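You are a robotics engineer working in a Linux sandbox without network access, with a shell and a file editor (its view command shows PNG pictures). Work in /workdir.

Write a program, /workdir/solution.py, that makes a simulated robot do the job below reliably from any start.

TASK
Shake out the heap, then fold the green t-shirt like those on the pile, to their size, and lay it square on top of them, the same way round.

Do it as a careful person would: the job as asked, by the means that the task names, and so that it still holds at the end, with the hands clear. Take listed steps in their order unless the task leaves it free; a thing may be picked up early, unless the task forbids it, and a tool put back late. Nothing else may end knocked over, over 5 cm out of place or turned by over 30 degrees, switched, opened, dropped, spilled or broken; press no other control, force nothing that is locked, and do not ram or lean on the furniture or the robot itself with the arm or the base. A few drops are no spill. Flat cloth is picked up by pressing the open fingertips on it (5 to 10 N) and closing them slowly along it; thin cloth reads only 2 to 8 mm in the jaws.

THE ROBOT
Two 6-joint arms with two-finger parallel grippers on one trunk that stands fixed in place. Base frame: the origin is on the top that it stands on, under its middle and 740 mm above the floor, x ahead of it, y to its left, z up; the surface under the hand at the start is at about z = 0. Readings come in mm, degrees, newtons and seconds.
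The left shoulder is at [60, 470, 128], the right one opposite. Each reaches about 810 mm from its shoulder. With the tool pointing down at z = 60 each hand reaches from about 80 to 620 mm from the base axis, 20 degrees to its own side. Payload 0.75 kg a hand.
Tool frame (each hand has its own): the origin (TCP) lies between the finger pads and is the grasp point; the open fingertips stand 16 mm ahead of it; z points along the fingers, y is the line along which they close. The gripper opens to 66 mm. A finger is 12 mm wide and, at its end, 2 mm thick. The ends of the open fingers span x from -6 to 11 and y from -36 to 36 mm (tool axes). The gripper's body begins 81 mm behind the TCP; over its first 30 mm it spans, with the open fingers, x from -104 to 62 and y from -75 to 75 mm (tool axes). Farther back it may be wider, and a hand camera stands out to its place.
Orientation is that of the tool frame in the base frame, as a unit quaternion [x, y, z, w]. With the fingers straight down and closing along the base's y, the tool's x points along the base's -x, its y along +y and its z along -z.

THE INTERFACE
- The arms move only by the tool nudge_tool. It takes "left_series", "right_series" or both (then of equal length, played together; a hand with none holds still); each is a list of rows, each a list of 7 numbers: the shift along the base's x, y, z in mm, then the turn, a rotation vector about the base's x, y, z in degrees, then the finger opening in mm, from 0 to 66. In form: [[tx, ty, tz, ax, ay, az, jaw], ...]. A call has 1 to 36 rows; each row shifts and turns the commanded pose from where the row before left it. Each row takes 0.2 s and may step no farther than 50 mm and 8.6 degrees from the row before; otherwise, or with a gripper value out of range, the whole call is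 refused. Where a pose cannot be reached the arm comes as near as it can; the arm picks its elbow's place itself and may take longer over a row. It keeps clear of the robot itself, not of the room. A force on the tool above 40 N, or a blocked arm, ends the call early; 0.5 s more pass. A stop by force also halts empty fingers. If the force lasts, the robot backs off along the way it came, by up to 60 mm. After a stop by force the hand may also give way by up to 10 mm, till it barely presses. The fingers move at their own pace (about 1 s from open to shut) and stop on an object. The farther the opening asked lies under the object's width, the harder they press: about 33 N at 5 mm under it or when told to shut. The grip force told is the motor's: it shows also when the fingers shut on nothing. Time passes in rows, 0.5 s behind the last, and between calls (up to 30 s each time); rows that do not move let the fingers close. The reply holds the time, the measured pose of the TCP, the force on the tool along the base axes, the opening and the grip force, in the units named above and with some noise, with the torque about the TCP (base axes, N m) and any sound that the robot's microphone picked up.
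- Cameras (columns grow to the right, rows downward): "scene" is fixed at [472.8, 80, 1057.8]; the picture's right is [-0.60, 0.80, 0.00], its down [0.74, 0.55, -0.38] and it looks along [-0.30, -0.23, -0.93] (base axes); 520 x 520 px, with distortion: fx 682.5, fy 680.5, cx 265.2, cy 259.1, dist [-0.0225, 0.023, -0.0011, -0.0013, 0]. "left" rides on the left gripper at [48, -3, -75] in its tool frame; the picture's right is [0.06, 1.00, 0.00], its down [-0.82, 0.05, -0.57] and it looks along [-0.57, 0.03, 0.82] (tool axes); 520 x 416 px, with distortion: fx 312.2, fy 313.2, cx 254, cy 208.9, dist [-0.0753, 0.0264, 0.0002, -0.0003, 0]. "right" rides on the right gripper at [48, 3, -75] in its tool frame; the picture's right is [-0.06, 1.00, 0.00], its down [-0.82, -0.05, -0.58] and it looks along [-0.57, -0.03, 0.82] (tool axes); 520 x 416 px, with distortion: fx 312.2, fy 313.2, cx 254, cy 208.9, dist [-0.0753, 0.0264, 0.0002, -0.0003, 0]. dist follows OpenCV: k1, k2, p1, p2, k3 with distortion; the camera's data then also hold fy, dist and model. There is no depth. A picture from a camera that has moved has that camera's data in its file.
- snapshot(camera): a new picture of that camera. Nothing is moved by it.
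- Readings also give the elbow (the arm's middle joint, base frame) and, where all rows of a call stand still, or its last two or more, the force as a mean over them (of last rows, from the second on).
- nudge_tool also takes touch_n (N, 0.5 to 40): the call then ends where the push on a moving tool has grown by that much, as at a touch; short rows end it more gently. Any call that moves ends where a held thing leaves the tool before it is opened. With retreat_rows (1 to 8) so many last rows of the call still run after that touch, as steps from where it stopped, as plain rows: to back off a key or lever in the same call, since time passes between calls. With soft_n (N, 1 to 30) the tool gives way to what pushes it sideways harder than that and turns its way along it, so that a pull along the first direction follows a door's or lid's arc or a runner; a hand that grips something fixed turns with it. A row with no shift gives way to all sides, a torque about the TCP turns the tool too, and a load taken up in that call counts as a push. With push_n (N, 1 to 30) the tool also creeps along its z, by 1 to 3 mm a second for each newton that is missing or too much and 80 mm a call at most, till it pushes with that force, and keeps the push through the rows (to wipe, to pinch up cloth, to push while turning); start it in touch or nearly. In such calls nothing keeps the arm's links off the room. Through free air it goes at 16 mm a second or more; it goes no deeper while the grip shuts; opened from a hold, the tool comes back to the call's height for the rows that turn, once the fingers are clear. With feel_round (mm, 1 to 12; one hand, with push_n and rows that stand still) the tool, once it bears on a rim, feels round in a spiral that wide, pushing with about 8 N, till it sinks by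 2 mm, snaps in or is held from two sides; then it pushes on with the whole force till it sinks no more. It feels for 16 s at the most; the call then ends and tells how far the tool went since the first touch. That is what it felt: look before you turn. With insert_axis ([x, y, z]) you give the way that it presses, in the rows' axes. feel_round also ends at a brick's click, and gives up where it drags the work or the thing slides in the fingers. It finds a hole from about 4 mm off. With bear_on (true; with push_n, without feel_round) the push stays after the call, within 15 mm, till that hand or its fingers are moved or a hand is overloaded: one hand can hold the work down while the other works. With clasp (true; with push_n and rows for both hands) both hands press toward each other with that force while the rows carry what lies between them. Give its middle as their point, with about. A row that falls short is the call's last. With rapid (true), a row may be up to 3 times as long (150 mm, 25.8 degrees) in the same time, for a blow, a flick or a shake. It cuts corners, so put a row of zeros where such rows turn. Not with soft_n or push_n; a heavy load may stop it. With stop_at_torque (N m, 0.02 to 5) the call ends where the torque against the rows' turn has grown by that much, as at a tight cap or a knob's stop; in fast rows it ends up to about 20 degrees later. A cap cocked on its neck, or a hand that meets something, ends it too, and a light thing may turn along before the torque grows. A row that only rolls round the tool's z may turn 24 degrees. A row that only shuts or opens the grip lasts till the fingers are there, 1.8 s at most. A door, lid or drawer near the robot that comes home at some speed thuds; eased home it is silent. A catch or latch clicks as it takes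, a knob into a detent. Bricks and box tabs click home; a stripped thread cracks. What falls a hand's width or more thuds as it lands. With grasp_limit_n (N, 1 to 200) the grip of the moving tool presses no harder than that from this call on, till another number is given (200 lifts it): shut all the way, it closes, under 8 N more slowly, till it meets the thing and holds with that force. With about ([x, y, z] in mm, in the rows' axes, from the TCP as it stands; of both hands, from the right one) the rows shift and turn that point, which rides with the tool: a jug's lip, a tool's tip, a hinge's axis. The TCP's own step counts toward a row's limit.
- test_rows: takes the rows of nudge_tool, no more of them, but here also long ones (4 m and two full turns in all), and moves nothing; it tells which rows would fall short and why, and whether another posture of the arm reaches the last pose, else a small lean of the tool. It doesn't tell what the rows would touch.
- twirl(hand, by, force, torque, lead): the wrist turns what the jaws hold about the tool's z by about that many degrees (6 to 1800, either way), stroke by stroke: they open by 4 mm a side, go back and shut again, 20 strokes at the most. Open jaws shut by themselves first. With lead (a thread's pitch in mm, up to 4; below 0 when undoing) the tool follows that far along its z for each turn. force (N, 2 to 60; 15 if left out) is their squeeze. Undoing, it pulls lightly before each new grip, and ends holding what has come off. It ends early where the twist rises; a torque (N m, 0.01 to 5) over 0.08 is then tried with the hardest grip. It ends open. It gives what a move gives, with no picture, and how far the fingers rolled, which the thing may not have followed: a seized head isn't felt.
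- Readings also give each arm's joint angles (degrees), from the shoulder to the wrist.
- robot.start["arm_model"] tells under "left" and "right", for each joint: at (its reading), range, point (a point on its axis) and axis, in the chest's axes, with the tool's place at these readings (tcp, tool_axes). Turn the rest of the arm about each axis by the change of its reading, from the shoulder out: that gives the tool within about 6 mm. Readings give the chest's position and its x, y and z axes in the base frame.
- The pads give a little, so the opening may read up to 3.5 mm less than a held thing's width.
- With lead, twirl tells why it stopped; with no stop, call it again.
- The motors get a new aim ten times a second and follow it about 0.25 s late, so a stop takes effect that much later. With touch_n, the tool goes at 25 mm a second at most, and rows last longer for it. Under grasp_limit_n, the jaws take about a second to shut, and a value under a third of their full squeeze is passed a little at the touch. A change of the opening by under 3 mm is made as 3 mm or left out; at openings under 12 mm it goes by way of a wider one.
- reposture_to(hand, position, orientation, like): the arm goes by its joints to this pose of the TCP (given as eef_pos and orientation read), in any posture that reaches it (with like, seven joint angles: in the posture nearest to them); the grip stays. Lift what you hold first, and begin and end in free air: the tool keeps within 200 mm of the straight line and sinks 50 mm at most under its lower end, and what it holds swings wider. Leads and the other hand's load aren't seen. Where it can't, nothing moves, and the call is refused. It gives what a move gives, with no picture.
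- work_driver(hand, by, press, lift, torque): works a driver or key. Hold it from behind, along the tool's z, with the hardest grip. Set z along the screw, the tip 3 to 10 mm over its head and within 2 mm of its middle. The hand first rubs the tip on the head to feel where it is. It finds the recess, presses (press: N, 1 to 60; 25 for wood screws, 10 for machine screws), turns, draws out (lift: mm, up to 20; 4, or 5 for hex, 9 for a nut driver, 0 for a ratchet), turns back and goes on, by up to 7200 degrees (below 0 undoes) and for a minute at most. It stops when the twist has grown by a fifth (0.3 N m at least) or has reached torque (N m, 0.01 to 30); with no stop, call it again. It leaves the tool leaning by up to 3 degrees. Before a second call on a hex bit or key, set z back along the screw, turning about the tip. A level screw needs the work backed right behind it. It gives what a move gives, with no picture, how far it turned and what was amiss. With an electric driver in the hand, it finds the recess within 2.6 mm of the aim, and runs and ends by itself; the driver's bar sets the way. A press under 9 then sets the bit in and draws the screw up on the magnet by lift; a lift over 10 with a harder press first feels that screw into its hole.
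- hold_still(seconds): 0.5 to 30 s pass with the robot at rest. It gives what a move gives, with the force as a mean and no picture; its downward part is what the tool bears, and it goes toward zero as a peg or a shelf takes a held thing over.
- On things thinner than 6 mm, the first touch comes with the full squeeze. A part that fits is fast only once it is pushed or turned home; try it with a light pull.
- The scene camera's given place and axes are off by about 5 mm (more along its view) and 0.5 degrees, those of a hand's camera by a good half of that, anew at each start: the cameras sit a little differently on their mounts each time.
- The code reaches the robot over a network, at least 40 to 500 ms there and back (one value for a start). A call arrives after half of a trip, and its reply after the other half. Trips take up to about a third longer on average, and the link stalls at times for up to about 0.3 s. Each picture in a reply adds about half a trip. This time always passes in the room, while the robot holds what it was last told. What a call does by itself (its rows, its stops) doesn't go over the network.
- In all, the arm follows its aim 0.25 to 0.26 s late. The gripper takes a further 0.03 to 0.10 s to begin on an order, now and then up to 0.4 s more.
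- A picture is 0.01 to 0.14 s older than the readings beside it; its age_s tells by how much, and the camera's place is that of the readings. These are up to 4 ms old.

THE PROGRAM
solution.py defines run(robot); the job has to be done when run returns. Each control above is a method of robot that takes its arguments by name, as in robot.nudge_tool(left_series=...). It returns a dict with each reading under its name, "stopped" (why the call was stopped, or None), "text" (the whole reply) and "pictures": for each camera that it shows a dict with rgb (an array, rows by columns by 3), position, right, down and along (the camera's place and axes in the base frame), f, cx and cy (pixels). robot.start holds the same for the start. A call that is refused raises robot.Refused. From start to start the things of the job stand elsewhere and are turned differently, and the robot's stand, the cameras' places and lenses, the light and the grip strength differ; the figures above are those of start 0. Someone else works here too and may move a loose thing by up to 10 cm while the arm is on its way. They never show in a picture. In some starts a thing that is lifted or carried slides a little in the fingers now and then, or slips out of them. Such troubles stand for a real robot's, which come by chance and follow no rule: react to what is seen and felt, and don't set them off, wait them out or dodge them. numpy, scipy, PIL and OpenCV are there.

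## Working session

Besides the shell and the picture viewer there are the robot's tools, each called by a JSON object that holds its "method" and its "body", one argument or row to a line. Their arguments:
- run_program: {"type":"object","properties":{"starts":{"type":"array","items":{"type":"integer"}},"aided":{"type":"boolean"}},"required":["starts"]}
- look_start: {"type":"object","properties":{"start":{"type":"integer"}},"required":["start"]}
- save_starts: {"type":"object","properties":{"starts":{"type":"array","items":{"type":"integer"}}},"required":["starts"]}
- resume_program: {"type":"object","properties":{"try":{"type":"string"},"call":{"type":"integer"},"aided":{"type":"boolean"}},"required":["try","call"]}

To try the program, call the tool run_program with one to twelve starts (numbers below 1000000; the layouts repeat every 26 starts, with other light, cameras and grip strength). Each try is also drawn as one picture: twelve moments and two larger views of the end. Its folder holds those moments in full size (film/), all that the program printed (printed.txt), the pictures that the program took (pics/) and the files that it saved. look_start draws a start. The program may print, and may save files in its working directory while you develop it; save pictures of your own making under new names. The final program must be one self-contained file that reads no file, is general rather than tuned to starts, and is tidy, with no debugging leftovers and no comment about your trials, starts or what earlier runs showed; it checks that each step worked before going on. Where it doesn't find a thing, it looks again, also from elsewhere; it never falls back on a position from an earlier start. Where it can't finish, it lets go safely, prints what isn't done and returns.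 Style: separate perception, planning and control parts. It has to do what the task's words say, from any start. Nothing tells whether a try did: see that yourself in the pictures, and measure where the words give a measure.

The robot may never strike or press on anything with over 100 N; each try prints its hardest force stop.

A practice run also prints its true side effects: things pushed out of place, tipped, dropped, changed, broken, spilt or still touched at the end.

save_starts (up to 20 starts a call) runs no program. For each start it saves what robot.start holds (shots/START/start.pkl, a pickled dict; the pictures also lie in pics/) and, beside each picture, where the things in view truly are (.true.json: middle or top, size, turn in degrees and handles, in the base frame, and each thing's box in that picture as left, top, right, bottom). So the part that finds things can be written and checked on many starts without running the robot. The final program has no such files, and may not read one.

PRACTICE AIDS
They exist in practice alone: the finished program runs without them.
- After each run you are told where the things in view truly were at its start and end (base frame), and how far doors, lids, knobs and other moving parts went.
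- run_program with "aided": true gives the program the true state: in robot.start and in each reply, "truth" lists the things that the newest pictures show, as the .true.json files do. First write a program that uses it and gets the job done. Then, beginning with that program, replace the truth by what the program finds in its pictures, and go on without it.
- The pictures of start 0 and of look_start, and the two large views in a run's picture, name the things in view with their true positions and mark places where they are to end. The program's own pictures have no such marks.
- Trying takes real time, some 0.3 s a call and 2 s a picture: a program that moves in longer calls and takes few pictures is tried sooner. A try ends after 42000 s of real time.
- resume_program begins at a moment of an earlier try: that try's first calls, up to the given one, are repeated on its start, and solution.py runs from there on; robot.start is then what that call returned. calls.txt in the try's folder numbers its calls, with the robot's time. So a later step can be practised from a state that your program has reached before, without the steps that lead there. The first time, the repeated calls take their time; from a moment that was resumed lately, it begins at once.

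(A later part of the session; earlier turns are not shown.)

View /workdir/view/a.png

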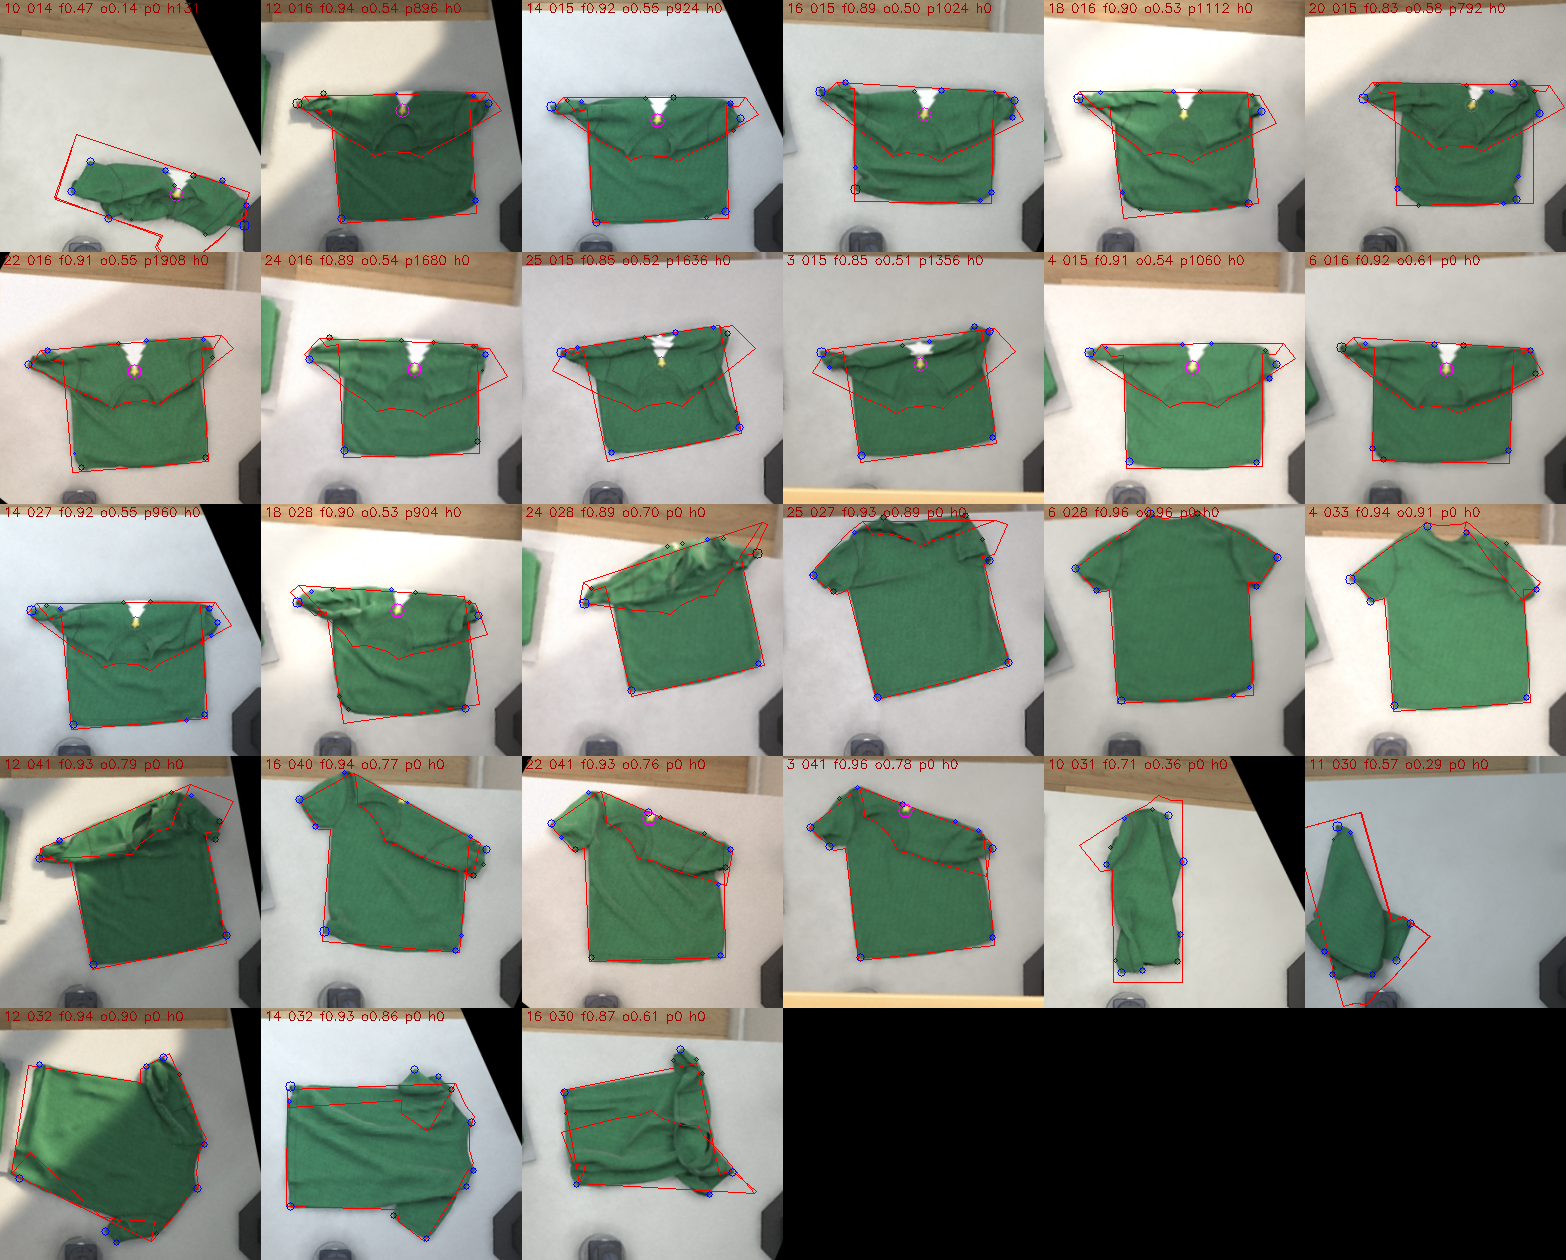

